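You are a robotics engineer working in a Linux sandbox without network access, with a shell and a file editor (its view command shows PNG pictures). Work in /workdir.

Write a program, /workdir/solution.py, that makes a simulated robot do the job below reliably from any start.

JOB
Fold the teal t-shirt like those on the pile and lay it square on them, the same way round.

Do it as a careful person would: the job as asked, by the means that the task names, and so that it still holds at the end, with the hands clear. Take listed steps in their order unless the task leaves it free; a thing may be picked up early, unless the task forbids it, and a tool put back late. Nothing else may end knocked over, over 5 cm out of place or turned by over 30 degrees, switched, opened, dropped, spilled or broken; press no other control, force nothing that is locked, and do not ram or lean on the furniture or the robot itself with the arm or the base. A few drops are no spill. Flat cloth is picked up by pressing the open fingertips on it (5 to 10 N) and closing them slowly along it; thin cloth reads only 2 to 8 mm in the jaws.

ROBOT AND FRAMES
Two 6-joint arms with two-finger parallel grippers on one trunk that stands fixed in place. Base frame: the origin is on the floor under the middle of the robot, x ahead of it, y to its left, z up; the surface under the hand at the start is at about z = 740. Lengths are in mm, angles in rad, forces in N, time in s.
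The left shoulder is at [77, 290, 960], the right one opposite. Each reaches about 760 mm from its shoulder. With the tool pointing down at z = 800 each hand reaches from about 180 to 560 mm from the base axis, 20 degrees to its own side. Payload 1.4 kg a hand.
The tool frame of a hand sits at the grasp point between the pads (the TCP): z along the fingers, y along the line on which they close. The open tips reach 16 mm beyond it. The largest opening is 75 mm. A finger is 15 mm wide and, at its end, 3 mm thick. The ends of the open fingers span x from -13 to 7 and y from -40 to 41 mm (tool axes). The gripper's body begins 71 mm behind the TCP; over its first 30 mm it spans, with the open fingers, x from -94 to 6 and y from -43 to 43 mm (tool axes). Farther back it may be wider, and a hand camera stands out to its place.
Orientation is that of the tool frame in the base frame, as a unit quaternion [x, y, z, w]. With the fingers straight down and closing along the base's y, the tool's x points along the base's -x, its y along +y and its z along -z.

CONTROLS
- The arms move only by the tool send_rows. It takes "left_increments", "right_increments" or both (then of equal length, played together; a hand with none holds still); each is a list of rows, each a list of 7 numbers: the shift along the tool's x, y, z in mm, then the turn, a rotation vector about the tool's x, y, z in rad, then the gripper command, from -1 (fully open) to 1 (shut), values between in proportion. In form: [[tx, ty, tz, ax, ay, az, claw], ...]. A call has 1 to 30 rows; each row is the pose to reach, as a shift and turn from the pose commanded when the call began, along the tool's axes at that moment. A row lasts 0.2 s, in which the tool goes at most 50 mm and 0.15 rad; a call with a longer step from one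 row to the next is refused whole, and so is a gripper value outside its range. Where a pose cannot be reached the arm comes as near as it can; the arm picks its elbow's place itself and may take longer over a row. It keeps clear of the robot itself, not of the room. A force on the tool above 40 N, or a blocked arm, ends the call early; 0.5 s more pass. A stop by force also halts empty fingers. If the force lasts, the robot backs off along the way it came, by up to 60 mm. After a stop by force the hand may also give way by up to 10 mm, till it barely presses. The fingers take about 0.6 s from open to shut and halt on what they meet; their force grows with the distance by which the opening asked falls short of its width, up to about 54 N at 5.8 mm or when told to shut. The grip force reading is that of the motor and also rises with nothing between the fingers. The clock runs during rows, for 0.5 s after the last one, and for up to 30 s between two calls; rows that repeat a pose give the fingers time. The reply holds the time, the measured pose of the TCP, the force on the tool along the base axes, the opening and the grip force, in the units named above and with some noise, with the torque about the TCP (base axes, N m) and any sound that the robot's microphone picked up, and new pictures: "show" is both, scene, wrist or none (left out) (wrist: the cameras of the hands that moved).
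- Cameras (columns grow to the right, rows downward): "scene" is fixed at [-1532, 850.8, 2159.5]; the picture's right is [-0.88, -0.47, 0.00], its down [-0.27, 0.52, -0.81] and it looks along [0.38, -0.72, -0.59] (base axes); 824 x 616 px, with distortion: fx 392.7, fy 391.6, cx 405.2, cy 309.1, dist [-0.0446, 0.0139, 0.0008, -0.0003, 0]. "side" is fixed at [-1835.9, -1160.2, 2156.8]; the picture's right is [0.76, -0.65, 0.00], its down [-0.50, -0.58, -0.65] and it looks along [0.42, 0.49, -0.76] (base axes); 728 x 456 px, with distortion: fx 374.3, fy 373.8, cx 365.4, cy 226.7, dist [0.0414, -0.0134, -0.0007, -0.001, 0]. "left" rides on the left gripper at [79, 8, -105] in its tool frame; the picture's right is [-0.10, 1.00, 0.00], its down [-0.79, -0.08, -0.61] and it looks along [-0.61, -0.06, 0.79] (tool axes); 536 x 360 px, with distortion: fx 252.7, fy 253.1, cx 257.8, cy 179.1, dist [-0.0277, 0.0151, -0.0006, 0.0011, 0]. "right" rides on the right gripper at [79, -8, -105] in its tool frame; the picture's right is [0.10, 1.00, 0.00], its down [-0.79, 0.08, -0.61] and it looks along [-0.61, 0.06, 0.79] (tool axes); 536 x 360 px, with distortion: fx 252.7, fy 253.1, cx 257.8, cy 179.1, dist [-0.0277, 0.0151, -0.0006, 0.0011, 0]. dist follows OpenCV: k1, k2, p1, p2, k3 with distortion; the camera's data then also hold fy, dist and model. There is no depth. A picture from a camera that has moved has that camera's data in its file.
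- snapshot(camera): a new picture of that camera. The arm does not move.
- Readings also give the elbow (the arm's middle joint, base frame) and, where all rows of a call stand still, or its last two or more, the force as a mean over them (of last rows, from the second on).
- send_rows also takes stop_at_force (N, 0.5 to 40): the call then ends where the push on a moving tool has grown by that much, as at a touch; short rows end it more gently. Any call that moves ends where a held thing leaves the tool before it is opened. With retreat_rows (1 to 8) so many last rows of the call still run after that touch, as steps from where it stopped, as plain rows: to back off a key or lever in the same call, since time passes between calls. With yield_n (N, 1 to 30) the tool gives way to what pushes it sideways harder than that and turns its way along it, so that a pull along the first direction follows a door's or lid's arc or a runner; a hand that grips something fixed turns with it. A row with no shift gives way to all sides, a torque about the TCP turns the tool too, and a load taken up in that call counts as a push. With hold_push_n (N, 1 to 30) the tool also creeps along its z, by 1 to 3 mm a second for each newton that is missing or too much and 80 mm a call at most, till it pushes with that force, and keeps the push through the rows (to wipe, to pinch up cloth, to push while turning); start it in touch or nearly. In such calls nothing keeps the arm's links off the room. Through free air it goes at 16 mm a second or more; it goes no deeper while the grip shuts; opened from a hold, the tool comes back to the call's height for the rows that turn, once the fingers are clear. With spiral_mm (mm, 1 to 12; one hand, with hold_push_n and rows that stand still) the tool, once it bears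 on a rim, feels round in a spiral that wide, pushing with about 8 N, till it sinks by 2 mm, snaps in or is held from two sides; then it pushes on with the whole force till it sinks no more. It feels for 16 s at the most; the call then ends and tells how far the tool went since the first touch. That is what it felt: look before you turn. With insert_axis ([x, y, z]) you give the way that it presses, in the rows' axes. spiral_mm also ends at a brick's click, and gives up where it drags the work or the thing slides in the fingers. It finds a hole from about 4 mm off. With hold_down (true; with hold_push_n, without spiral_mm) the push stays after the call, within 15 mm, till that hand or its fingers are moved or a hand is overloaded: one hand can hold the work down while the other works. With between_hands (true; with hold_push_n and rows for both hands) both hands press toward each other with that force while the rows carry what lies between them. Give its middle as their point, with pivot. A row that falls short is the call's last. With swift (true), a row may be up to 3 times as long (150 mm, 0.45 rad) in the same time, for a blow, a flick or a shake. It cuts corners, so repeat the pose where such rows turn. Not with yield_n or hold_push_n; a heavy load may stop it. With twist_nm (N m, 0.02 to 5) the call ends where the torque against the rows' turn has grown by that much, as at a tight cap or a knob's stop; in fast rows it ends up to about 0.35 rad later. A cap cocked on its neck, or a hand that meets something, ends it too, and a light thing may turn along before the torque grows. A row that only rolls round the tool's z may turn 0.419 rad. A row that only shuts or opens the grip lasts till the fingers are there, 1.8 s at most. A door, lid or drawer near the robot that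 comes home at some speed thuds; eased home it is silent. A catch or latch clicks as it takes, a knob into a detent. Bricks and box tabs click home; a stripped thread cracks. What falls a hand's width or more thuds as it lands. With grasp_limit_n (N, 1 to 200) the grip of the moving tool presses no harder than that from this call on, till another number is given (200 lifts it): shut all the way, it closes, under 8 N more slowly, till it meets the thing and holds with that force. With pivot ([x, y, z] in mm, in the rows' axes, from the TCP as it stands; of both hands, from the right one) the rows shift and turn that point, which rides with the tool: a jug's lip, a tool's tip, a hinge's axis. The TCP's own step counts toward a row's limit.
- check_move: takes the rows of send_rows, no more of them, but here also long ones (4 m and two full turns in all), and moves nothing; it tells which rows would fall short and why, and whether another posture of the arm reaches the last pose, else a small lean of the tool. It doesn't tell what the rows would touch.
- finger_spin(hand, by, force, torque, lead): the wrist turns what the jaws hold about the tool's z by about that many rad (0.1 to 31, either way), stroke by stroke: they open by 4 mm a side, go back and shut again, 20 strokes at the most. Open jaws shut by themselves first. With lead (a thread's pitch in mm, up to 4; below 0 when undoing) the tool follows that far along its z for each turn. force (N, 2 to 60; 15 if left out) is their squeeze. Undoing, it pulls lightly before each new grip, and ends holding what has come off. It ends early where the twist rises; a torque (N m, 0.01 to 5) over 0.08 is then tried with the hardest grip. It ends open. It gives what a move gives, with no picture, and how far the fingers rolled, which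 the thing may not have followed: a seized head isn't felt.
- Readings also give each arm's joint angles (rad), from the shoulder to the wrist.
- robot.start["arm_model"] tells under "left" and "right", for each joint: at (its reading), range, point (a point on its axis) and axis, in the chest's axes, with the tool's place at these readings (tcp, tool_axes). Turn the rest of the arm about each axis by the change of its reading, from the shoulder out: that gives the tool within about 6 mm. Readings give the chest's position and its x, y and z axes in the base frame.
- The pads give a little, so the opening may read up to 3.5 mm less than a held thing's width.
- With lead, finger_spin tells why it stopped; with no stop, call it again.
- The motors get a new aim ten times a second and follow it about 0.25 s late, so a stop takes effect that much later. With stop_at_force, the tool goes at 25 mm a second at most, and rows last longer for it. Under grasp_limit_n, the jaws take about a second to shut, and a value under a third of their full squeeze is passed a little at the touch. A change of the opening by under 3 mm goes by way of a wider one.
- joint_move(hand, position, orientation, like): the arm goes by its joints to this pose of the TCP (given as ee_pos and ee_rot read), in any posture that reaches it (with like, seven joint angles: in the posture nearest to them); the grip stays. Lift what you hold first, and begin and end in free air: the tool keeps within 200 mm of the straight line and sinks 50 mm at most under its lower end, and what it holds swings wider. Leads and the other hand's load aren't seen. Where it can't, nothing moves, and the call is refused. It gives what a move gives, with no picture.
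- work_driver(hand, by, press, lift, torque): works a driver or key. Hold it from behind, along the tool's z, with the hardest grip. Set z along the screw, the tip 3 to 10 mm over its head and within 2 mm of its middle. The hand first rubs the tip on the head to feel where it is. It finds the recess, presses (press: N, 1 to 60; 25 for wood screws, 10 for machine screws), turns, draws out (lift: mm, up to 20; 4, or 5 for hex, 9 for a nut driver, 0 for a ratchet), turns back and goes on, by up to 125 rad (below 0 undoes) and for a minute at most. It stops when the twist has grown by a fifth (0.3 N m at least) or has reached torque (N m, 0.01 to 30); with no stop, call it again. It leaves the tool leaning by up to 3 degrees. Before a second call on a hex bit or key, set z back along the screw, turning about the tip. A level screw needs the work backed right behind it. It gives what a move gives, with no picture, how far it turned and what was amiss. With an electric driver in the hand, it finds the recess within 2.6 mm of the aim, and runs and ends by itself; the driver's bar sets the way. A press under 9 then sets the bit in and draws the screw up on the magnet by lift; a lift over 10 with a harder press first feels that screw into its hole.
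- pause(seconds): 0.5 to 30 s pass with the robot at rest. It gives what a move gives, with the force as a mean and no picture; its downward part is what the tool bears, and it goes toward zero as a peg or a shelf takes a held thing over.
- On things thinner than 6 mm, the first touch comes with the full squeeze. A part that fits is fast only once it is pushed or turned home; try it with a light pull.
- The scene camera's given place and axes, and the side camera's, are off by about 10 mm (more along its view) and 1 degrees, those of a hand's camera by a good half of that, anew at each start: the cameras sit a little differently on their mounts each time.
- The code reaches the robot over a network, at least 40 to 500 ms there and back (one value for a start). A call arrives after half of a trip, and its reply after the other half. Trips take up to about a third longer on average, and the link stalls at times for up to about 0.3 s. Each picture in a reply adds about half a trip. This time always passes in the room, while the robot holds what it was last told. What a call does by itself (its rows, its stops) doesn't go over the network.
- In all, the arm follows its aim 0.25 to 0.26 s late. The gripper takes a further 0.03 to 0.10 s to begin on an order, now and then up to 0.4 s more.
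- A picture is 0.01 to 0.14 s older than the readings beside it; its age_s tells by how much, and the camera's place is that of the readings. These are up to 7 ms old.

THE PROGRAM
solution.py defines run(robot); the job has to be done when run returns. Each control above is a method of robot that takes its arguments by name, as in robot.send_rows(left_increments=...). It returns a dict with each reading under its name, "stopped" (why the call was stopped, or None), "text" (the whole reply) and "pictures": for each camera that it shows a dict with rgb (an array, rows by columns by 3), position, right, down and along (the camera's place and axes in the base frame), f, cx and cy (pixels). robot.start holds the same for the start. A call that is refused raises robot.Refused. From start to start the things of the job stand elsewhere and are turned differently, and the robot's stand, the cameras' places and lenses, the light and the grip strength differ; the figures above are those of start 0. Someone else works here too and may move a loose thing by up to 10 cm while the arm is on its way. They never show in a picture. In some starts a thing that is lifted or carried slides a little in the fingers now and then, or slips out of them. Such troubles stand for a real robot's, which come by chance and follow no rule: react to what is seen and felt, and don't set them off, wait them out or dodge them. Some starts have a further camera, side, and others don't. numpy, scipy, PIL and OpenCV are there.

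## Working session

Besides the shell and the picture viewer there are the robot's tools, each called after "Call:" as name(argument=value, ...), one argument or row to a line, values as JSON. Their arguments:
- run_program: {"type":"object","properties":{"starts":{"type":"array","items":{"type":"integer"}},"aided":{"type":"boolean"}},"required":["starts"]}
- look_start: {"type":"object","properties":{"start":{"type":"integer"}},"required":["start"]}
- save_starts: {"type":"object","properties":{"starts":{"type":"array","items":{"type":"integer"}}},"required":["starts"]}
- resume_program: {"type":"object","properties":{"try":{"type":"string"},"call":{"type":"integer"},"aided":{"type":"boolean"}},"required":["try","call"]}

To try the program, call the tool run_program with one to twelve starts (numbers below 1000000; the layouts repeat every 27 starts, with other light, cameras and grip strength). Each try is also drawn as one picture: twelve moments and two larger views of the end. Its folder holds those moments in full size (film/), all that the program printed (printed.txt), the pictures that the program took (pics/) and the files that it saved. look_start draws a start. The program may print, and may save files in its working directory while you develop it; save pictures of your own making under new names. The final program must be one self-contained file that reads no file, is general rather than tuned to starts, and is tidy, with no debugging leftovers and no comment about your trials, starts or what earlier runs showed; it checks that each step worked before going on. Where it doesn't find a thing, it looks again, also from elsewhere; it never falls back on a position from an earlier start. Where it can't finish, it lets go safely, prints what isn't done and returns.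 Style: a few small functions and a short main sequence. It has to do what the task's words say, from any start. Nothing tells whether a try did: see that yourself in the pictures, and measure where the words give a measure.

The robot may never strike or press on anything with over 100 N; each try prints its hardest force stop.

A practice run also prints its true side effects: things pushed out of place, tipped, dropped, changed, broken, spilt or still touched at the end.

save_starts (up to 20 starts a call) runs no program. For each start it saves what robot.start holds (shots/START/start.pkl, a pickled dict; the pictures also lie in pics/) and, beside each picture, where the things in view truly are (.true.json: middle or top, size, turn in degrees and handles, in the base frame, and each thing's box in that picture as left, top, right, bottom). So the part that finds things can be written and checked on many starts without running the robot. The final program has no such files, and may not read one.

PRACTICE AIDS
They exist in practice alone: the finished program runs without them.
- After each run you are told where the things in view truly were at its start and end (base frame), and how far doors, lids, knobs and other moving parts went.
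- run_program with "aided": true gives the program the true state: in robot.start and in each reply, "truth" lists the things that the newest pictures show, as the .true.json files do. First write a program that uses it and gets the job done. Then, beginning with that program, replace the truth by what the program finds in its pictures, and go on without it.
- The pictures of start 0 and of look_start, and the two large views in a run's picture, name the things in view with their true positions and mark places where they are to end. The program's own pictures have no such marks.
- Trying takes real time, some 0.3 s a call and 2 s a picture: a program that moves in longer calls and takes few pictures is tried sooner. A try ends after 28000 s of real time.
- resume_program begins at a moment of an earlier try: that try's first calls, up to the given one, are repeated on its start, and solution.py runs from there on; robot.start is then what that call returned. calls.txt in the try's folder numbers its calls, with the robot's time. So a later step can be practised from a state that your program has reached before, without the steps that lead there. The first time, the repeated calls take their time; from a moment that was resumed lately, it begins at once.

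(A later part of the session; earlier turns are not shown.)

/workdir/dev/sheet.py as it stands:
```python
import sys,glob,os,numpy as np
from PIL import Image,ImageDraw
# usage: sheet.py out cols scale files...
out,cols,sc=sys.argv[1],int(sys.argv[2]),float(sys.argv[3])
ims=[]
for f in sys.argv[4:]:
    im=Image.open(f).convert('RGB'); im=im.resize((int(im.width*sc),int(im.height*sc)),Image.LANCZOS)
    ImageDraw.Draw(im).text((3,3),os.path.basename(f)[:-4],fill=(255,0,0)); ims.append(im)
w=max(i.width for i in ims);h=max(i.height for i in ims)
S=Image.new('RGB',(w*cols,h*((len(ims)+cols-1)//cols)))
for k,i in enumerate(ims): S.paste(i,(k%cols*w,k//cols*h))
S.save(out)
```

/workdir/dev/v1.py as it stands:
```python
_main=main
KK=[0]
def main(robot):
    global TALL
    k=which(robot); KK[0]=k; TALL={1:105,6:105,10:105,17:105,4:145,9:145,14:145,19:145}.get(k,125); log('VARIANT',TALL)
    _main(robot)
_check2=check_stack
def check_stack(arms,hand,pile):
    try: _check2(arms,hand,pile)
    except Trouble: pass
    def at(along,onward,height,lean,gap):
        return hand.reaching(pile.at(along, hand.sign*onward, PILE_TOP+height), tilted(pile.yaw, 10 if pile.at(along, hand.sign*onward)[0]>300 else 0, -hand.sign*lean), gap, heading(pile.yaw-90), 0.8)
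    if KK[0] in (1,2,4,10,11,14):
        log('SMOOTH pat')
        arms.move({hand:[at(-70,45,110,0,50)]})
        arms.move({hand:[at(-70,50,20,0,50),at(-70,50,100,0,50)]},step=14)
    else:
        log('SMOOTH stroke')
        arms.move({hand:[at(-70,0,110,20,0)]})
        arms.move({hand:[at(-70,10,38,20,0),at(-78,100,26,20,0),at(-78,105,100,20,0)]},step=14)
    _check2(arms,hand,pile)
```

```bash
cd /workdir; K="[1,2,4,6,8,9,10,11,14,17,5,19]" python3 dev/dry.py dev/v1.py 2>&1 | cut -c1-330
```

```text
 l(284,-113)+1/5 r(591,-194)+11/20 r(271,102)+3/8 l(575,191)+11/16 l(256,70)-0/28 r(256,-54)-0/28 r(297,-74)+5/111 [252.  38.   2.] [ 386. -379.   20.]  
 l(262,-110)+1/8 r(554,-233)+9/11 r(271,102)+3/8 l(575,191)+11/16 l(256,70)-0/28 r(256,-54)-0/28 r(361,-147)+5/112 [187.  44.  -7.] [ 395. -470.    6.]  
 l(261,-105)+3/10 r(560,-213)+10/13 r(271,102)+3/8 l(575,191)+11/16 l(256,70)-0/28 r(256,-54)-0/28 r(327,-53)+5/114 [195.  48.  -3.] [ 350. -377.    4.]  
 l(260,-102)+3/10 r(568,-174)+10/16 r(271,102)+3/8 l(575,191)+11/16 l(256,70)-0/28 r(256,-54)-0/28 r(457,-110)+5/116 [179.  48.   3.] [ 341. -413.  -21.]  
 l(260,-129)-1/8 r(568,-205)+9/14 r(271,102)+3/8 l(575,191)+11/16 l(256,70)-0/28 r(256,-54)-0/28 r(379,-100)+5/118 [191.  22.   2.] [ 323. -420.  -10.]  
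 l(271,-49)+3/8 r(572,-148)+12/17 r(271,102)+3/8 l(575,191)+11/16 l(256,70)-0/28 r(256,-54)-0/28 r(435,-6)+5/119 [248. 104.  -2.] [ 458. -330.    4.]  
 l(260,-65)+3/10 r(566,-148)+11/17 r(271,102)+3/8 l(575,191)+11/16 l(256,70)-0/28 r(256,-54)-0/28 r(468,-75)+5/1110 [204.  86.   1.] [ 337. -372.  -24.]  
 l(261,-66)+3/10 r(561,-168)+10/13 r(271,102)+3/8 l(575,191)+11/16 l(256,70)-0/28 r(256,-54)-0/28 r(363,-80)+5/1111 [197.  87.  -2.] [ 369. -405.    1.]  
 l(261,-78)+3/10 r(560,-185)+10/13 r(271,102)+3/8 l(575,191)+11/16 l(256,70)-0/28 r(256,-54)-0/28 r(392,-74)+5/1114 [193.  76.  -3.] [ 381. -398.   -2.]  
 l(253,-106)+3/11 r(561,-180)+10/14 r(271,102)+3/8 l(575,191)+11/16 l(256,70)-0/28 r(256,-54)-0/28 r(294,-85)+5/1117 [218.  44.   3.] [ 379. -382.   24.]  
 l(261,-91)+3/10 r(564,-183)+10/14 r(271,102)+3/8 l(575,191)+11/16 l(256,70)-0/28 r(256,-54)-0/28 r(516,-118)+5/155 [214.  62.  -1.] [ 374. -410.  -26.]  
 l(291,-83)+3/6 r(607,-71)+12/31 r(271,102)+3/8 l(575,191)+11/16 l(256,70)-0/28 r(256,-54)-0/28 r(364,1)+5/1119 [216.  52.  19.] [ 292. -314.  -13.]  
```

Call:
run_program(
  starts=[1,2,4,6,8,9,10,11,14,17,5,19],
  aided=true,
)

```text
start 1: the program ran to its end; ended at 220 s after 92 calls; force stops 1, the hardest at 40 N; side effects: none; picture: runs/032_start1/film.png
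truly, at the start (base frame, mm): teal t-shirt middle [486.0, 44.0, 742.0]; folded teal t-shirt middle [388.0, -379.0, 792.0], turned -70.0 degrees; folded teal t-shirt middle [399.0, -379.0, 771.0], turned -69.0 degrees; folded teal t-shirt middle [392.0, -374.0, 750.0], turned -71.0 degrees
truly, at the end (base frame, mm): teal t-shirt middle [455.0, -5.0, 748.0]; folded teal t-shirt middle [388.0, -379.0, 792.0], turned -70.0 degrees; folded teal t-shirt middle [399.0, -379.0, 771.0], turned -69.0 degrees; folded teal t-shirt middle [392.0, -374.0, 750.0], turned -71.0 degrees
Trying again: stopped in row 1 (right hand): the force on the tool passed its limit at 40 N (the readings are from after the stop); the commanded pose is now the measured one.
Trying again: the cloth's edge is not under the hand.
Trying again: the cloth's edge is not under the hand.
Trying again: the cloth's edge is not under the hand.
Not done: the shirt is not folded and not on the pile (the cloth's edge is not under the hand).

start 2: the program ran to its end; ended at 207 s after 89 calls; force stops 0; side effects: none; picture: runs/032_start2/film.png
truly, at the start (base frame, mm): teal t-shirt middle [419.0, 18.0, 742.0]; folded teal t-shirt middle [397.0, -470.0, 792.0], turned -84.0 degrees; folded teal t-shirt middle [410.0, -465.0, 771.0], turned -83.0 degrees; folded teal t-shirt middle [403.0, -463.0, 750.0], turned -85.0 degrees
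truly, at the end (base frame, mm): teal t-shirt middle [397.0, -472.0, 815.0]; folded teal t-shirt middle [399.0, -478.0, 792.0], turned -83.0 degrees; folded teal t-shirt middle [410.0, -466.0, 771.0], turned -83.0 degrees; folded teal t-shirt middle [403.0, -463.0, 750.0], turned -85.0 degrees

start 4: the program ran to its end; ended at 215 s after 96 calls; force stops 0; side effects: none; picture: runs/032_start4/film.png
truly, at the start (base frame, mm): teal t-shirt middle [428.0, 34.0, 742.0]; folded teal t-shirt middle [352.0, -377.0, 792.0], turned -86.0 degrees; folded teal t-shirt middle [365.0, -374.0, 771.0], turned -85.0 degrees; folded teal t-shirt middle [359.0, -371.0, 750.0], turned -88.0 degrees
truly, at the end (base frame, mm): teal t-shirt middle [343.0, -356.0, 810.0]; folded teal t-shirt middle [354.0, -389.0, 792.0], turned -83.0 degrees; folded teal t-shirt middle [365.0, -374.0, 771.0], turned -85.0 degrees; folded teal t-shirt middle [359.0, -371.0, 750.0], turned -88.0 degrees
Not done: the shirt is folded but does not lie square on the pile (the print does not lie uppermost in the middle of the pile).

start 6: the program ran to its end; ended at 214 s after 89 calls; force stops 0; side effects: none; picture: runs/032_start6/film.png
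truly, at the start (base frame, mm): teal t-shirt middle [412.0, 61.0, 742.0]; folded teal t-shirt middle [343.0, -413.0, 792.0], turned -111.0 degrees; folded teal t-shirt middle [351.0, -418.0, 771.0], turned -110.0 degrees; folded teal t-shirt middle [347.0, -409.0, 750.0], turned -112.0 degrees
truly, at the end (base frame, mm): teal t-shirt middle [333.0, -414.0, 814.0]; folded teal t-shirt middle [341.0, -419.0, 792.0], turned -110.0 degrees; folded teal t-shirt middle [351.0, -418.0, 771.0], turned -110.0 degrees; folded teal t-shirt middle [347.0, -409.0, 750.0], turned -112.0 degrees

start 8: the program ran to its end; ended at 222 s after 90 calls; force stops 0; side effects: none; picture: runs/032_start8/film.png
truly, at the start (base frame, mm): teal t-shirt middle [424.0, 31.0, 742.0]; folded teal t-shirt middle [325.0, -420.0, 792.0], turned -100.0 degrees; folded teal t-shirt middle [334.0, -430.0, 771.0], turned -99.0 degrees; folded teal t-shirt middle [329.0, -423.0, 750.0], turned -102.0 degrees
truly, at the end (base frame, mm): teal t-shirt middle [319.0, -425.0, 814.0]; folded teal t-shirt middle [324.0, -429.0, 792.0], turned -99.0 degrees; folded teal t-shirt middle [334.0, -430.0, 771.0], turned -99.0 degrees; folded teal t-shirt middle [329.0, -423.0, 750.0], turned -102.0 degrees

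start 9: the program ran to its end; ended at 213 s after 88 calls; force stops 0; side effects: none; picture: runs/032_start9/film.png
truly, at the start (base frame, mm): teal t-shirt middle [481.0, 97.0, 742.0]; folded teal t-shirt middle [460.0, -330.0, 792.0], turned -86.0 degrees; folded teal t-shirt middle [473.0, -328.0, 771.0], turned -85.0 degrees; folded teal t-shirt middle [466.0, -325.0, 750.0], turned -88.0 degrees
truly, at the end (base frame, mm): teal t-shirt middle [446.0, -328.0, 816.0]; folded teal t-shirt middle [454.0, -342.0, 792.0], turned -90.0 degrees; folded teal t-shirt middle [473.0, -328.0, 771.0], turned -85.0 degrees; folded teal t-shirt middle [466.0, -325.0, 750.0], turned -88.0 degrees
Not done: the shirt is folded but does not lie square on the pile (the shirt hangs over the pile's edge).

start 10: the program ran to its end; ended at 262 s after 104 calls; force stops 0; side effects: none; picture: runs/032_start10/film.png
truly, at the start (base frame, mm): teal t-shirt middle [437.0, 91.0, 742.0]; folded teal t-shirt middle [339.0, -372.0, 792.0], turned -114.0 degrees; folded teal t-shirt middle [346.0, -375.0, 771.0], turned -113.0 degrees; folded teal t-shirt middle [342.0, -366.0, 750.0], turned -116.0 degrees
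truly, at the end (base frame, mm): teal t-shirt middle [335.0, -360.0, 813.0]; folded teal t-shirt middle [336.0, -378.0, 792.0], turned -113.0 degrees; folded teal t-shirt middle [346.0, -376.0, 771.0], turned -113.0 degrees; folded teal t-shirt middle [342.0, -366.0, 750.0], turned -116.0 degrees
Trying again: the cloth is not in the fingers.

start 11: the program ran to its end; ended at 253 s after 100 calls; force stops 1, the hardest at 40 N; side effects: none; picture: runs/032_start11/film.png
truly, at the start (base frame, mm): teal t-shirt middle [430.0, 78.0, 742.0]; folded teal t-shirt middle [371.0, -405.0, 792.0], turned -89.0 degrees; folded teal t-shirt middle [384.0, -404.0, 771.0], turned -88.0 degrees; folded teal t-shirt middle [376.0, -401.0, 750.0], turned -90.0 degrees
truly, at the end (base frame, mm): teal t-shirt middle [368.0, -411.0, 814.0]; folded teal t-shirt middle [372.0, -409.0, 792.0], turned -88.0 degrees; folded teal t-shirt middle [384.0, -404.0, 771.0], turned -88.0 degrees; folded teal t-shirt middle [376.0, -401.0, 750.0], turned -90.0 degrees
Trying again: stopped in row 3 (right hand): the force on the tool passed its limit at 40 N (the readings are from after the stop); the commanded pose is now the measured one.

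start 14: the program ran to its end; ended at 200 s after 86 calls; force stops 0; side effects: none; picture: runs/032_start14/film.png
truly, at the start (base frame, mm): teal t-shirt middle [426.0, 61.0, 742.0]; folded teal t-shirt middle [383.0, -398.0, 792.0], turned -92.0 degrees; folded teal t-shirt middle [394.0, -401.0, 771.0], turned -91.0 degrees; folded teal t-shirt middle [387.0, -397.0, 750.0], turned -94.0 degrees
truly, at the end (base frame, mm): teal t-shirt middle [378.0, -388.0, 812.0]; folded teal t-shirt middle [383.0, -400.0, 792.0], turned -92.0 degrees; folded teal t-shirt middle [394.0, -401.0, 771.0], turned -91.0 degrees; folded teal t-shirt middle [387.0, -397.0, 750.0], turned -94.0 degrees

start 17: the program ran to its end; ended at 212 s after 81 calls; force stops 0; side effects: none; picture: runs/032_start17/film.png
truly, at the start (base frame, mm): teal t-shirt middle [451.0, 56.0, 742.0]; folded teal t-shirt middle [381.0, -382.0, 792.0], turned -66.0 degrees; folded teal t-shirt middle [391.0, -384.0, 771.0], turned -65.0 degrees; folded teal t-shirt middle [384.0, -380.0, 750.0], turned -67.0 degrees
truly, at the end (base frame, mm): teal t-shirt middle [387.0, -389.0, 815.0]; folded teal t-shirt middle [383.0, -386.0, 792.0], turned -66.0 degrees; folded teal t-shirt middle [392.0, -384.0, 771.0], turned -65.0 degrees; folded teal t-shirt middle [384.0, -380.0, 750.0], turned -67.0 degrees

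start 5: the program ran to its end; ended at 237 s after 91 calls; force stops 0; side effects: none; picture: runs/032_start5/film.png
truly, at the start (base frame, mm): teal t-shirt middle [447.0, 59.0, 742.0]; folded teal t-shirt middle [376.0, -410.0, 792.0], turned -116.0 degrees; folded teal t-shirt middle [383.0, -413.0, 771.0], turned -115.0 degrees; folded teal t-shirt middle [379.0, -404.0, 750.0], turned -117.0 degrees
truly, at the end (base frame, mm): teal t-shirt middle [364.0, -402.0, 814.0]; folded teal t-shirt middle [372.0, -418.0, 792.0], turned -112.0 degrees; folded teal t-shirt middle [382.0, -413.0, 771.0], turned -114.0 degrees; folded teal t-shirt middle [379.0, -404.0, 750.0], turned -117.0 degrees

start 19: the program ran to its end; ended at 192 s after 84 calls; force stops 0; side effects: none; picture: runs/032_start19/film.png
truly, at the start (base frame, mm): teal t-shirt middle [438.0, 126.0, 742.0]; folded teal t-shirt middle [294.0, -314.0, 792.0], turned -103.0 degrees; folded teal t-shirt middle [303.0, -325.0, 771.0], turned -102.0 degrees; folded teal t-shirt middle [298.0, -316.0, 750.0], turned -104.0 degrees
truly, at the end (base frame, mm): teal t-shirt middle [294.0, -309.0, 813.0]; folded teal t-shirt middle [293.0, -317.0, 792.0], turned -102.0 degrees; folded teal t-shirt middle [303.0, -325.0, 771.0], turned -102.0 degrees; folded teal t-shirt middle [298.0, -316.0, 750.0], turned -104.0 degrees
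Not done: the shirt is folded but does not lie square on the pile (a hand could not get where it had to).
```

```bash
cd /workdir; python3 dev/ends.py runs/032_*; grep -H "VARIANT\|SMOOTH" runs/032_*/log.txt | awk '{printf "%s %s; ", $1,$2} NR%2==0{print ""}'; f=""; for k in 2 4 6 8 9 10 11 14 17 5 19; do f="$f $(ls runs/032_start$k/v*check_stack_r.png)"; done; python3 dev/sheet.py dev/s.png 4 0.85 $f
```

```text
032_start1 -
032_start10 pileyaw -24.0 w 192.9 ctr [-9. 10.] 814.0 corners (-92,-75,29) (77,-99,8) (92,111,-2) (-97,102,-12) yaw -2/-2 top 52.0
032_start10 pileyaw -24.0 w 192.9 ctr [-9.  9.] 813.0 corners (-95,-77,22) (77,-99,8) (92,111,-2) (-97,102,-12) yaw -2/-2 top 49.0
032_start11 pileyaw 1.0 w 191.7 ctr [-2. -6.] 814.0 corners (-110,-91,27) (98,-105,18) (110,89,8) (-92,94,8) yaw -3/-4 top 40.0
032_start11 pileyaw 1.0 w 191.7 ctr [-3. -6.] 814.0 corners (-111,-92,22) (98,-105,18) (110,89,8) (-92,94,8) yaw -2/-4 top 35.0
032_start14 pileyaw -2.0 w 188.7 ctr [-5. 10.] 813.0 corners (-94,-89,23) (88,-112,0) (101,118,-21) (-101,101,5) yaw -1/-1 top 49.0
032_start14 pileyaw -2.0 w 188.7 ctr [-5. 10.] 812.0 corners (-99,-90,13) (88,-112,0) (101,117,-21) (-101,101,5) yaw -1/-2 top 40.0
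032_start17 pileyaw 24.0 w 190.9 ctr [ 3. -7.] 815.0 corners (-86,-98,21) (89,-107,0) (103,90,3) (-80,88,20) yaw -1/-3 top 45.0
032_start17 pileyaw 24.0 w 190.9 ctr [ 3. -9.] 815.0 corners (-90,-100,9) (90,-107,-1) (103,90,4) (-83,84,21) yaw -0/-3 top 35.0
032_start19 pileyaw -13.0 w 190.7 ctr [-1.  5.] 813.0 corners (-100,-88,26) (91,-96,17) (113,110,-21) (-85,98,5) yaw 1/-5 top 39.0
032_start2 pileyaw 6.0 w 189.1 ctr [ 1. -1.] 816.0 corners (-78,-86,49) (93,-111,7) (97,106,13) (-95,88,13) yaw -1/2 top 63.0
032_start2 pileyaw 6.0 w 189.1 ctr [-0. -2.] 815.0 corners (-84,-95,30) (93,-111,7) (96,107,13) (-95,88,13) yaw 0/1 top 42.0
032_start4 pileyaw 4.0 w 193.1 ctr [-8. 22.] 811.0 corners (-49,-76,28) (76,-100,9) (97,111,-15) (-98,103,-3) yaw -3/4 top 74.0
032_start4 pileyaw 4.0 w 193.1 ctr [-8. 22.] 810.0 corners (-69,-69,31) (76,-101,10) (97,111,-15) (-98,103,-3) yaw -4/1 top 56.0
032_start5 pileyaw -26.0 w 193.0 ctr [-14.   3.] 814.0 corners (-103,-96,18) (68,-100,6) (92,103,-8) (-106,93,11) yaw 1/-3 top 55.0
032_start5 pileyaw -26.0 w 193.0 ctr [-14.   2.] 814.0 corners (-105,-97,11) (68,-101,7) (92,103,-8) (-106,93,11) yaw 1/-3 top 51.0
032_start6 pileyaw -21.0 w 202.7 ctr [-8. -3.] 814.0 corners (-109,-93,38) (95,-99,20) (100,96,16) (-97,99,8) yaw -1/-3 top 45.0
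032_start6 pileyaw -21.0 w 202.7 ctr [-9. -5.] 814.0 corners (-111,-98,29) (94,-100,19) (100,95,17) (-97,99,9) yaw -1/-3 top 34.0
032_start8 pileyaw -10.0 w 192.1 ctr [-4. -6.] 815.0 corners (-98,-95,18) (87,-111,9) (96,96,16) (-95,82,11) yaw -0/-2 top 41.0
032_start8 pileyaw -10.0 w 192.1 ctr [-5. -6.] 814.0 corners (-100,-96,11) (87,-111,8) (96,95,17) (-95,82,11) yaw -0/-2 top 36.0
032_start9 pileyaw 4.0 w 194.8 ctr [-14.   4.] 816.0 corners (-106,-79,50) (83,-91,33) (87,105,12) (-94,107,7) yaw -2/-2 top 62.0
032_start9 pileyaw 4.0 w 194.8 ctr [-14.   3.] 816.0 corners (-112,-90,22) (83,-94,29) (85,104,13) (-94,107,8) yaw -1/-3 top 42.0
runs/032_start1/log.txt:VARIANT 105; runs/032_start10/log.txt:VARIANT 105; 
runs/032_start10/log.txt:SMOOTH pat; runs/032_start11/log.txt:VARIANT 125; 
runs/032_start11/log.txt:SMOOTH pat; runs/032_start14/log.txt:VARIANT 145; 
runs/032_start14/log.txt:SMOOTH pat; runs/032_start17/log.txt:VARIANT 105; 
runs/032_start17/log.txt:SMOOTH stroke; runs/032_start19/log.txt:VARIANT 145; 
runs/032_start19/log.txt:SMOOTH stroke; runs/032_start2/log.txt:VARIANT 125; 
runs/032_start2/log.txt:SMOOTH pat; runs/032_start4/log.txt:VARIANT 145; 
runs/032_start4/log.txt:SMOOTH pat; runs/032_start5/log.txt:VARIANT 125; 
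runs/032_start5/log.txt:SMOOTH stroke; runs/032_start6/log.txt:VARIANT 105; 
runs/032_start6/log.txt:SMOOTH stroke; runs/032_start8/log.txt:VARIANT 125; 
runs/032_start8/log.txt:SMOOTH stroke; runs/032_start9/log.txt:VARIANT 145; 
runs/032_start9/log.txt:SMOOTH stroke; 
```

View /workdir/dev/s.png

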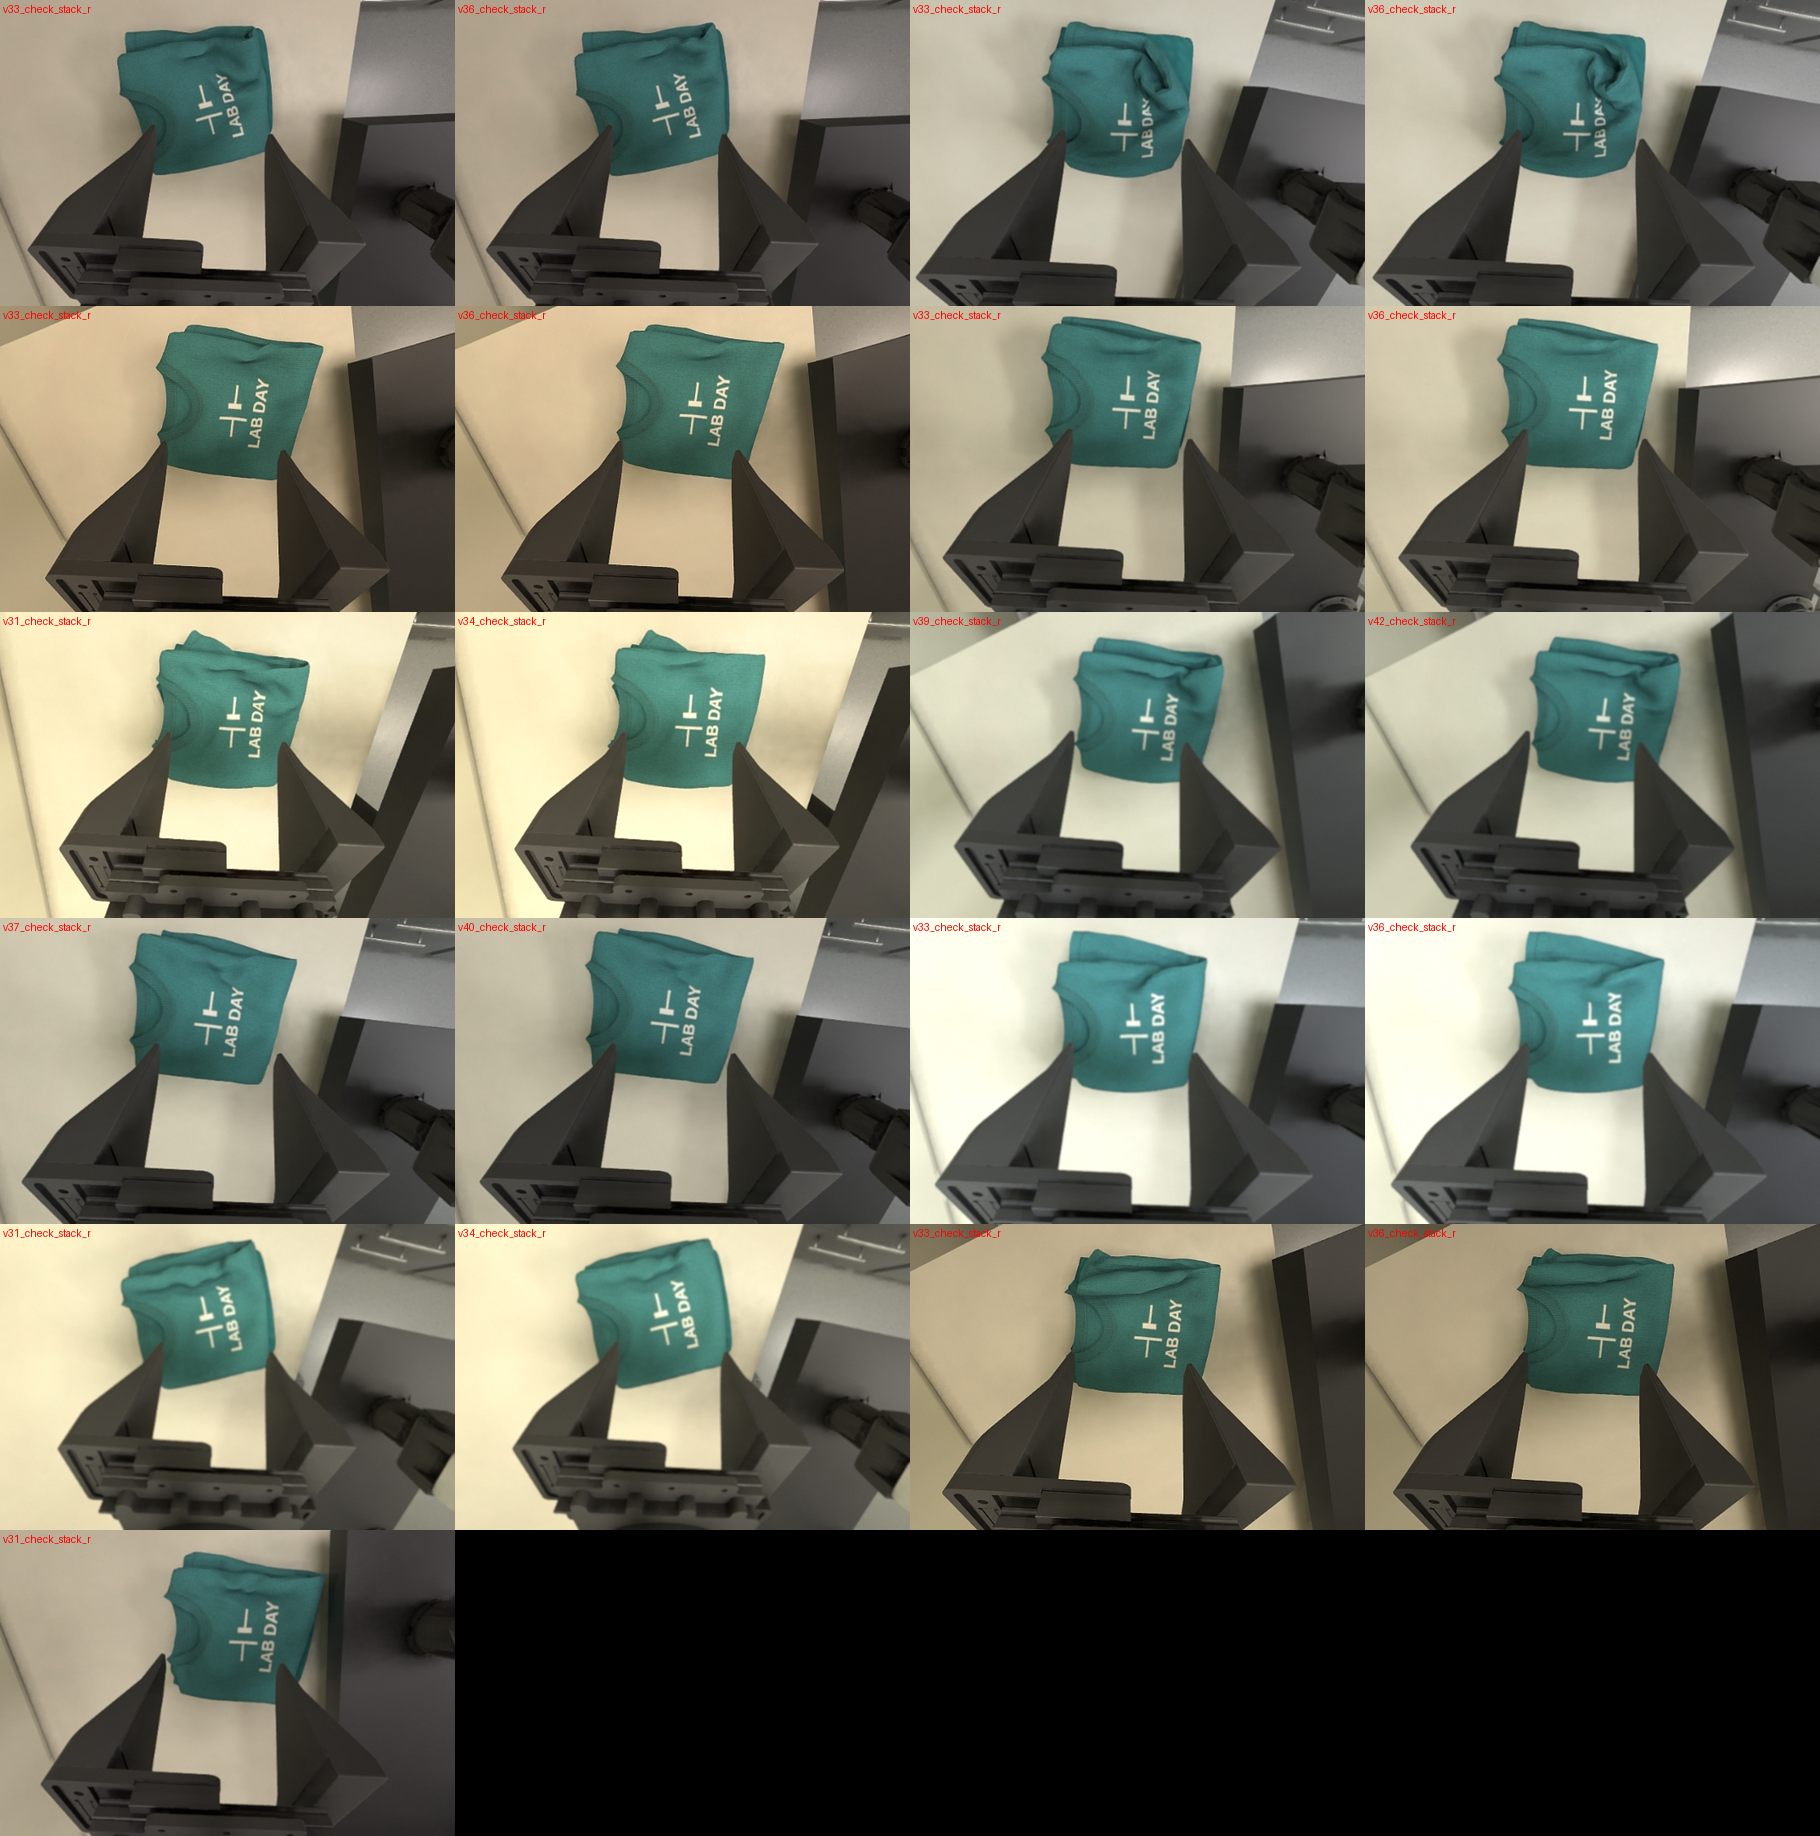

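```bash
cd /workdir; for k in 1 11 10; do echo "== $k"; n=$(grep -n "<!" runs/032_start$k/log.txt | head -1 | cut -d: -f1); sed -n "$((n-22)),$((n+6))p" runs/032_start$k/log.txt | cut -c1-260; done
```

```text
== 1
[5] send_rows t=23.3 real 5 l:[290.8, -110.6, 799.8] F[-2.5, 4.2, 0.4] w45.3
       take_edge l aim [ 286.4 -113.3  783.5] err [-3.1  0.7  1.7]
    fit edge_shift ['[-6.2 -5.6]', 'miss[0.1 0.4 3.1]']
[6] send_rows t=24.4 real 1 l:[286.6, -112.0, 777.9] F[0.1, 0.7, -0.1] w45.3
       take_edge l aim [ 280.2 -119.   760.5] err [-1.2  4.5  1.9]
> press
[7] send_rows t=25.8 real 8 l:[287.0, -115.2, 761.0] F[1.4, 0.8, 8.6] w44.9
       press l aim [ 280.2 -119.   738.5] err [0.  0.9 8. ]
< press {'l': 2.0}
[8] send_rows t=28.0 real 43 l:[287.3, -102.7, 762.3] F[2.1, -4.8, 3.1] w3.2
       take_edge l aim [279.7 -96.5 738. ] err [ 0.7 -9.4  8.9]
< take_edge {'l': '[-6.2 -5.6  0. ]'}
[9] send_rows t=30.1 real 50 l:[282.1, -74.5, 761.5] F[0.4, -1.5, -0.2] w3.2
       fold_side l aim [279.7 -94.5 754. ] err [-4.4  9.1 -1.4]
[10] send_rows t=32.5 real 51 r:[582.8, -213.2, 886.2] F[-3.6, 0.6, 0.0] w45.0
       fold_side r aim [ 590.7 -208.2  870. ] err [-1.5  0.3  1.4]
> take_edge
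[11] send_rows t=34.3 real 38 r:[583.1, -199.8, 797.5] F[0.8, -0.9, 0.6] w45.0
       take_edge r aim [ 592.7 -195.3  787.4] err [-3.3  0.  -4.9]
    fit edge_shift ['[-14.6   1. ]', 'miss[0.8 1.6 7.3]']
[12] send_rows t=35.8 real 33 r:[562.3, -201.9, 765.2] F[-1.6, -1.2, 0.1] w45.0 stops so far: 1, the hardest at 40 N stopped in row 1 (right hand): the force on the tool passed its limit at 40 N (the readings are from after the stop); the commanded pose is now
       take_edge r aim [ 568.2 -197.4  749.3] err [0. 0. 0.]
<! take_edge stopped in row 1 (right hand): the force on the tool passed its limit at 40 N (the readings are from after the stop); the commanded pose is now the measured one
<! fold_side stopped in row 1 (right hand): the force on the tool passed its limit at 40 N (the readings are from after the stop); the commanded pose is now the measured one
! Trying again: stopped in row 1 (right hand): the force on the tool passed its limit at 40 N (the readings are from after the stop); the commanded pose is now the measured one.
> let_go
[13] send_rows t=37.8 real 41 l:[290.2, -110.6, 762.7] F[-1.5, 2.6, 1.5] w3.1 stops so far: 1, the hardest at 40 N
       let_go l aim [ 279.9 -104.5  750. ] err [ 2.8 -9.6 -1.4] apart 162 2.1 1.3
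[14] send_rows t=39.1 real 24 l:[288.6, -102.5, 772.1] F[-0.8, 2.1, -0.5] w23.7 r:[562.6, -201.3, 777.0] F[-3.0, -0.1, -1.3] w45.0 stops so far: 1, the hardest at 40 N
== 11
[49] send_rows t=120.9 real 34 l:[555.2, -72.2, 827.3] F[-0.1, 0.7, -1.2] w23.9
       fold_side l aim [565.6 -76.7 811. ] err [-0.8 -0.9 -5.6]
> locate
[50] send_rows t=125.3 real 8 l:[420.0, 181.7, 945.5] F[2.3, -2.6, 0.1] w75.0 r:[502.9, -165.5, 948.4] F[-2.9, -0.5, -1.7] w74.9
       locate l aim [423. 183. 930.] err [-1.9  0.5 -2.8] r aim [ 503. -167.  930.] err [0.4 1.5 0.8]
    fit locate ['[217.1 -10.5   0.3 188.   16.2]', 'miss[ 1.7  7.1 21. ]']
    truth {'centre': [460.0, -9.0, 747.0], 'corners': [[229.0, -79.0, 748.0], [646.0, -105.0, 748.0], [644.0, 86.0, 746.0], [243.0, 83.0, 747.0]], 'top_z': 769.0}
< locate ['[217.1 -10.5   0.3]', [], 188.0, 16.2]
< fold_side ['[217.1 -10.5   0.3]', [], 188.0, 16.2]
> fold_in_half
[51] send_rows t=128.3 real 3 l:[292.7, 81.9, 845.6] F[1.6, -0.4, -0.8] w45.1 r:[296.5, -105.0, 843.4] F[1.5, 0.7, -0.4] w45.2
       fold_in_half l aim [303.   71.5 830. ] err [-8.1  8.8 -4.4] r aim [303.6 -92.5 830. ] err [-8.3 -7.8 -3.8]
> take_edge
[52] send_rows t=130.1 real 6 l:[237.0, 55.6, 803.1] F[1.0, 0.4, 0.8] w45.1 r:[243.3, -80.8, 798.9] F[0.6, 1.1, 0.8] w45.2
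       take_edge l aim [246.5  51.6 786. ] err [-5.2  4.  -3.6] r aim [247.1 -72.4 786. ] err [-3.8 -4.3 -4.2] apart 128 5.9 5.9
    fit edge_shift ['[0.3 0. ]', 'miss[1.5 2.9 4. ]']
    fit edge_shift ['[-4.1 -0. ]', 'miss[2.  3.8 4.6]']
[53] send_rows t=131.5 real 4 l:[233.5, 60.5, 775.5] F[-0.5, -0.2, 0.6] w45.1 r:[233.9, -86.6, 771.6] F[0.4, -0.8, -1.4] w45.2
       take_edge l aim [246.8  51.6 760. ] err [-9.4  9.5 -5.1] r aim [243.  -72.4 760. ] err [ -9.9 -10.8  -5.9] apart 128 5.9 5.9
> press
[54] send_rows t=133.0 real 29 l:[239.1, 53.3, 765.9] F[-1.3, 0.2, 5.3] w44.9 r:[237.7, -82.9, 759.7] F[-1.9, -1.8, 6.6] w44.8 stops so far: 1, the hardest at 40 N stopped in row 3 (right hand): the force on the tool passed its limit at 40 N (the readings are 
       press l aim [243.9  52.9 745. ] err [0. 0. 0.] r aim [238.  -78.7 742.3] err [0. 0. 0.] apart 136 5.9 5.8
<! press stopped in row 3 (right hand): the force on the tool passed its limit at 40 N (the readings are from after the stop); the commanded pose is now the measured one
<! take_edge stopped in row 3 (right hand): the force on the tool passed its limit at 40 N (the readings are from after the stop); the commanded pose is now the measured one
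<! fold_in_half stopped in row 3 (right hand): the force on the tool passed its limit at 40 N (the readings are from after the stop); the commanded pose is now the measured one
! Trying again: stopped in row 3 (right hand): the force on the tool passed its limit at 40 N (the readings are from after the stop); the commanded pose is now the measured one.
> let_go
[55] send_rows t=134.4 real 30 l:[238.7, 53.9, 772.5] F[-0.2, 0.2, -1.6] w45.3 r:[239.0, -81.3, 768.0] F[-0.4, -0.2, -1.0] w45.1 stops so far: 1, the hardest at 40 N
       let_go l aim [243.9  52.9 753. ] err [-0.6  1.2 -1.5] r aim [238.  -78.7 750.3] err [0.7 0.7 0.2] apart 135 5.9 5.8
== 10
[51] send_rows t=130.2 real 6 l:[389.6, 152.6, 946.9] F[1.9, -1.6, 1.6] w75.1 r:[471.5, -190.1, 944.7] F[-3.1, -1.2, -0.9] w74.8
       locate l aim [390.  159.6 930. ] err [-1.  -0.5 -2.4] r aim [ 473.2 -189.7  930. ] err [-3.  -2.5  0.3]
    fit locate ['[209.6 -17.4   0.3 191.1  21.5]', 'miss[ 1.1  8.1 23.8]']
    truth {'centre': [455.0, -13.0, 747.0], 'corners': [[224.0, -78.0, 747.0], [638.0, -110.0, 747.0], [643.0, 81.0, 746.0], [241.0, 81.0, 750.0]], 'top_z': 766.0}
< locate ['[209.6 -17.4   0.3]', [], 191.1, 21.5]
< fold_side ['[209.6 -17.4   0.3]', [], 191.1, 21.5]
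> fold_in_half
[52] send_rows t=133.1 real 2 l:[296.4, 68.7, 849.6] F[2.6, -1.2, -1.1] w45.0 r:[296.5, -112.4, 844.5] F[2.4, 0.3, -1.0] w44.6
       fold_in_half l aim [300.8  64.7 830. ] err [-3.8  6.1 -4.1] r aim [301.4 -99.3 830. ] err [-4.5 -7.3 -2.4] apart 168 5.9 5.9
> take_edge
[53] send_rows t=134.9 real 4 l:[237.8, 45.0, 806.6] F[-0.2, 1.0, 0.6] w45.0 r:[239.6, -88.4, 799.6] F[-0.2, 0.6, 2.1] w44.6
       take_edge l aim [244.3  44.8 786. ] err [-3.   4.7 -3.7] r aim [244.9 -79.2 786. ] err [-3.4 -2.8 -3.4] apart 127 5.9 5.9
    fit edge_shift ['[ 0.1 -5.4]', 'miss[1.9 3.6 4.7]']
    fit edge_shift ['[-4.8 -0. ]', 'miss[2.3 2.9 3.8]']
[54] send_rows t=136.4 real 4 l:[232.2, 45.3, 776.7] F[0.7, -0.4, 0.6] w45.0 r:[228.3, -97.0, 770.8] F[0.0, -0.5, -0.1] w44.6
       take_edge l aim [244.4  39.4 760. ] err [-8.3 10.9 -7.2] r aim [240.1 -79.2 760. ] err [-10.  -11.7  -6.3] apart 121 5.9 5.9
> press
[55] send_rows t=137.8 real 28 l:[240.3, 35.0, 767.5] F[-1.3, 2.3, 9.5] w44.8 r:[233.3, -91.4, 758.6] F[-3.4, -6.0, 20.0] w44.3
       press l aim [244.4  39.4 738. ] err [-0.  -0.5  5. ] r aim [240.1 -79.2 738. ] err [-4.6 -5.9  3.6] apart 121 5.9 5.9
< press {'l': 2.0, 'r': 2.0}
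[56] send_rows t=140.1 real 53 l:[260.6, 29.0, 768.0] F[-4.2, 2.0, 8.9] w2.7 r:[254.3, -89.8, 758.3] F[-4.7, -3.4, 12.5] w0.0
       take_edge l aim [266.9  39.6 738. ] err [-3.4 -7.7  6. ] r aim [262.6 -79.1 738. ] err [-7.1 -4.4  3. ] apart 122 5.9 5.9
<! take_edge the cloth is not in the fingers
<! fold_in_half the cloth is not in the fingers
! Trying again: the cloth is not in the fingers.
> let_go
[57] send_rows t=141.5 real 31 l:[252.0, 39.1, 770.0] F[1.0, 0.6, 1.0] w2.7
       let_go l aim [258.9  39.5 750. ] err [-3.5  3.5 -3.9] apart 122 5.9 5.8
[58] send_rows t=143.0 real 35 l:[255.1, 36.8, 780.2] F[0.1, 0.2, -2.6] w24.3 r:[254.6, -86.3, 763.0] F[-0.4, 0.4, -1.1] w23.8
```

```bash
cd /workdir; grep -v "^\[\|^       " runs/032_start1/log.txt | cut -c1-220; ls runs/032_start1
```

```text
start is (np.float64(0.0), 1)
VARIANT 105
> survey
    truth {'centre': [486.0, 44.0, 742.0], 'corners': [[259.0, -128.0, 742.0], [607.0, -205.0, 743.0], [594.0, 299.0, 743.0], [250.0, 204.0, 742.0]], 'top_z': 749.0}
< survey ['[254.8  38.5   1.4]', [1, -1], 186.0, 0.0]
> draw_out
< draw_out ['[254.8  38.5   1.4]', [1, -1], 186.0, 0.0]
> fold_side
> take_edge
    fit edge_shift ['[-6.2 -5.6]', 'miss[0.1 0.4 3.1]']
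> press
< press {'l': 2.0}
< take_edge {'l': '[-6.2 -5.6  0. ]'}
> take_edge
    fit edge_shift ['[-14.6   1. ]', 'miss[0.8 1.6 7.3]']
<! take_edge stopped in row 1 (right hand): the force on the tool passed its limit at 40 N (the readings are from after the stop); the commanded pose is now the measured one
<! fold_side stopped in row 1 (right hand): the force on the tool passed its limit at 40 N (the readings are from after the stop); the commanded pose is now the measured one
! Trying again: stopped in row 1 (right hand): the force on the tool passed its limit at 40 N (the readings are from after the stop); the commanded pose is now the measured one.
> let_go
< let_go None
> locate
    fit locate ['[251.3  14.8   4.1 186.    0. ]', 'miss[ 2.7 18.4 37. ]']
    truth {'centre': [479.0, 35.0, 743.0], 'corners': [[260.0, -109.0, 754.0], [587.0, -208.0, 742.0], [583.0, 292.0, 743.0], [240.0, 177.0, 742.0]], 'top_z': 764.0}
< locate ['[251.3  14.8   4.1]', [1, -1], 186.0, 0.0]
> fold_side
> take_edge
    fit edge_shift ['[-2.5 30.2]', 'miss[ 2.2 18.1 20.2]']
> press
< press {'l': 2.0}
< take_edge {'l': '[-2.5 30.2  0. ]'}
> take_edge
    fit edge_shift ['[-29.4   9.2]', 'miss[ 1.5  3.8 14.7]']
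> press
< press {'r': 5.9}
< take_edge {'r': '[-29.4   9.2   0. ]'}
> locate
    fit locate ['[225.1 -44.7   3.4 155.1  17.3]', 'miss[ 2.2 25.5 30.8]']
    truth {'centre': [454.0, 12.0, 746.0], 'corners': [[249.0, -91.0, 752.0], [647.0, -96.0, 745.0], [564.0, 234.0, 742.0], [221.0, 115.0, 742.0]], 'top_z': 785.0}
< locate ['[225.1 -44.7   3.4]', [1], 155.1, 17.3]
< fold_side ['[225.1 -44.7   3.4]', [1], 155.1, 17.3]
> fold_side
> take_edge
    fit edge_shift ['[5.  1.6]', 'miss[0.3 2.8 3.5]']
> press
< press {'r': 5.1}
< take_edge {'r': '[5.  1.6 0. ]'}
> take_edge
    fit edge_shift ['[-11.7   3. ]', 'miss[0.7 1.2 5.8]']
> press
< press {'l': 5.9}
< take_edge {'l': '[-11.7   3.    0. ]'}
> locate
    fit locate ['[216.7  -1.2  -1.7 183.4  19. ]', 'miss[ 1.7 26.7 40.6]']
    truth {'centre': [455.0, -5.0, 748.0], 'corners': [[638.0, -108.0, 745.0], [650.0, 74.0, 744.0], [240.0, 84.0, 750.0], [237.0, -50.0, 750.0]], 'top_z': 784.0}
< locate ['[216.7  -1.2  -1.7]', [], 183.4, 19.0]
< fold_side ['[216.7  -1.2  -1.7]', [], 183.4, 19.0]
> fold_in_half
> take_edge
    fit edge_shift ['[-2.   0.1]', 'miss[0.6 1.2 4.2]']
    fit edge_shift ['[ 1.4 42.3]', 'miss[ 0.3  1.2 21.2]']
<! take_edge the cloth's edge is not under the hand
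<! fold_in_half the cloth's edge is not under the hand
! Trying again: the cloth's edge is not under the hand.
> let_go
< let_go None
> locate
    fit locate ['[214.5  -1.2  -2.  180.   20. ]', 'miss[ 1.4 18.6 39.7]']
    truth {'centre': [455.0, -5.0, 748.0], 'corners': [[638.0, -108.0, 745.0], [650.0, 74.0, 744.0], [240.0, 84.0, 750.0], [237.0, -50.0, 750.0]], 'top_z': 784.0}
< locate ['[214.5  -1.2  -2. ]', [], 180.0, 20.0]
> fold_in_half
> take_edge
    fit edge_shift ['[-0.5  0. ]', 'miss[0.4 4.3 9.3]']
    fit edge_shift ['[ 2.6 40.3]', 'miss[ 0.3  2.  20.1]']
<! take_edge the cloth's edge is not under the hand
<! fold_in_half the cloth's edge is not under the hand
! Trying again: the cloth's edge is not under the hand.
> let_go
< let_go None
> locate
    fit locate ['[214.7  -0.3  -2.  179.   19.9]', 'miss[ 1.5 18.8 37.4]']
    truth {'centre': [455.0, -5.0, 748.0], 'corners': [[638.0, -108.0, 745.0], [650.0, 74.0, 744.0], [240.0, 84.0, 750.0], [237.0, -50.0, 750.0]], 'top_z': 784.0}
< locate ['[214.7  -0.3  -2. ]', [], 179.0, 19.9]
> fold_in_half
> take_edge
    fit edge_shift ['[-0.9  0. ]', 'miss[0.6 2.3 7.1]']
    fit edge_shift ['[ 3.  39.3]', 'miss[ 0.8  5.4 19.7]']
<! take_edge the cloth's edge is not under the hand
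<! fold_in_half the cloth's edge is not under the hand
! Trying again: the cloth's edge is not under the hand.
> let_go
< let_go None
> locate
    fit locate ['[215.1  -0.5  -2.  179.4  20. ]', 'miss[ 1.5 20.  39.2]']
    truth {'centre': [455.0, -5.0, 748.0], 'corners': [[638.0, -108.0, 745.0], [650.0, 74.0, 744.0], [240.0, 84.0, 750.0], [237.0, -50.0, 750.0]], 'top_z': 784.0}
< locate ['[215.1  -0.5  -2. ]', [], 179.4, 20.0]
> fold_in_half
> take_edge
    fit edge_shift ['[-1.6  0.1]', 'miss[0.8 1.3 4.5]']
    fit edge_shift ['[ 2.  39.9]', 'miss[ 0.3  7.3 20. ]']
<! take_edge the cloth's edge is not under the hand
<! fold_in_half the cloth's edge is not under the hand
> let_go
< let_go None
! Not done: the shirt is not folded and not on the pile (the cloth's edge is not under the hand).
calls.txt
film
film.png
log.txt
pics
printed.txt
solution.py
v01_survey_l.pkl
v01_survey_l.png
v02_survey_r.pkl
v02_survey_r.png
v03_survey_l.pkl
v03_survey_l.png
v04_survey_r.pkl
v04_survey_r.png
v05_survey_l.pkl
v05_survey_l.png
v06_survey_r.pkl
v06_survey_r.png
v07_take_edge_l.pkl
v07_take_edge_l.png
v08_take_edge_r.pkl
v08_take_edge_r.png
v09_locate_l.pkl
v09_locate_l.png
v10_locate_r.pkl
v10_locate_r.png
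v11_take_edge_l.pkl
v11_take_edge_l.png
v12_take_edge_r.pkl
v12_take_edge_r.png
v13_locate_l.pkl
v13_locate_l.png
v14_locate_r.pkl
v14_locate_r.png
v15_take_edge_r.pkl
v15_take_edge_r.png
v16_take_edge_l.pkl
v16_take_edge_l.png
v17_locate_l.pkl
v17_locate_l.png
v18_locate_r.pkl
v18_locate_r.png
v19_take_edge_l.pkl
v19_take_edge_l.png
v20_take_edge_r.pkl
v20_take_edge_r.png
v21_locate_l.pkl
v21_locate_l.png
v22_locate_r.pkl
v22_locate_r.png
v23_take_edge_l.pkl
v23_take_edge_l.png
v24_take_edge_r.pkl
v24_take_edge_r.png
v25_locate_l.pkl
v25_locate_l.png
v26_locate_r.pkl
v26_locate_r.png
v27_take_edge_l.pkl
v27_take_edge_l.png
v28_take_edge_r.pkl
v28_take_edge_r.png
v29_locate_l.pkl
v29_locate_l.png
v30_locate_r.pkl
v30_locate_r.png
v31_take_edge_l.pkl
v31_take_edge_l.png
v32_take_edge_r.pkl
v32_take_edge_r.png
```

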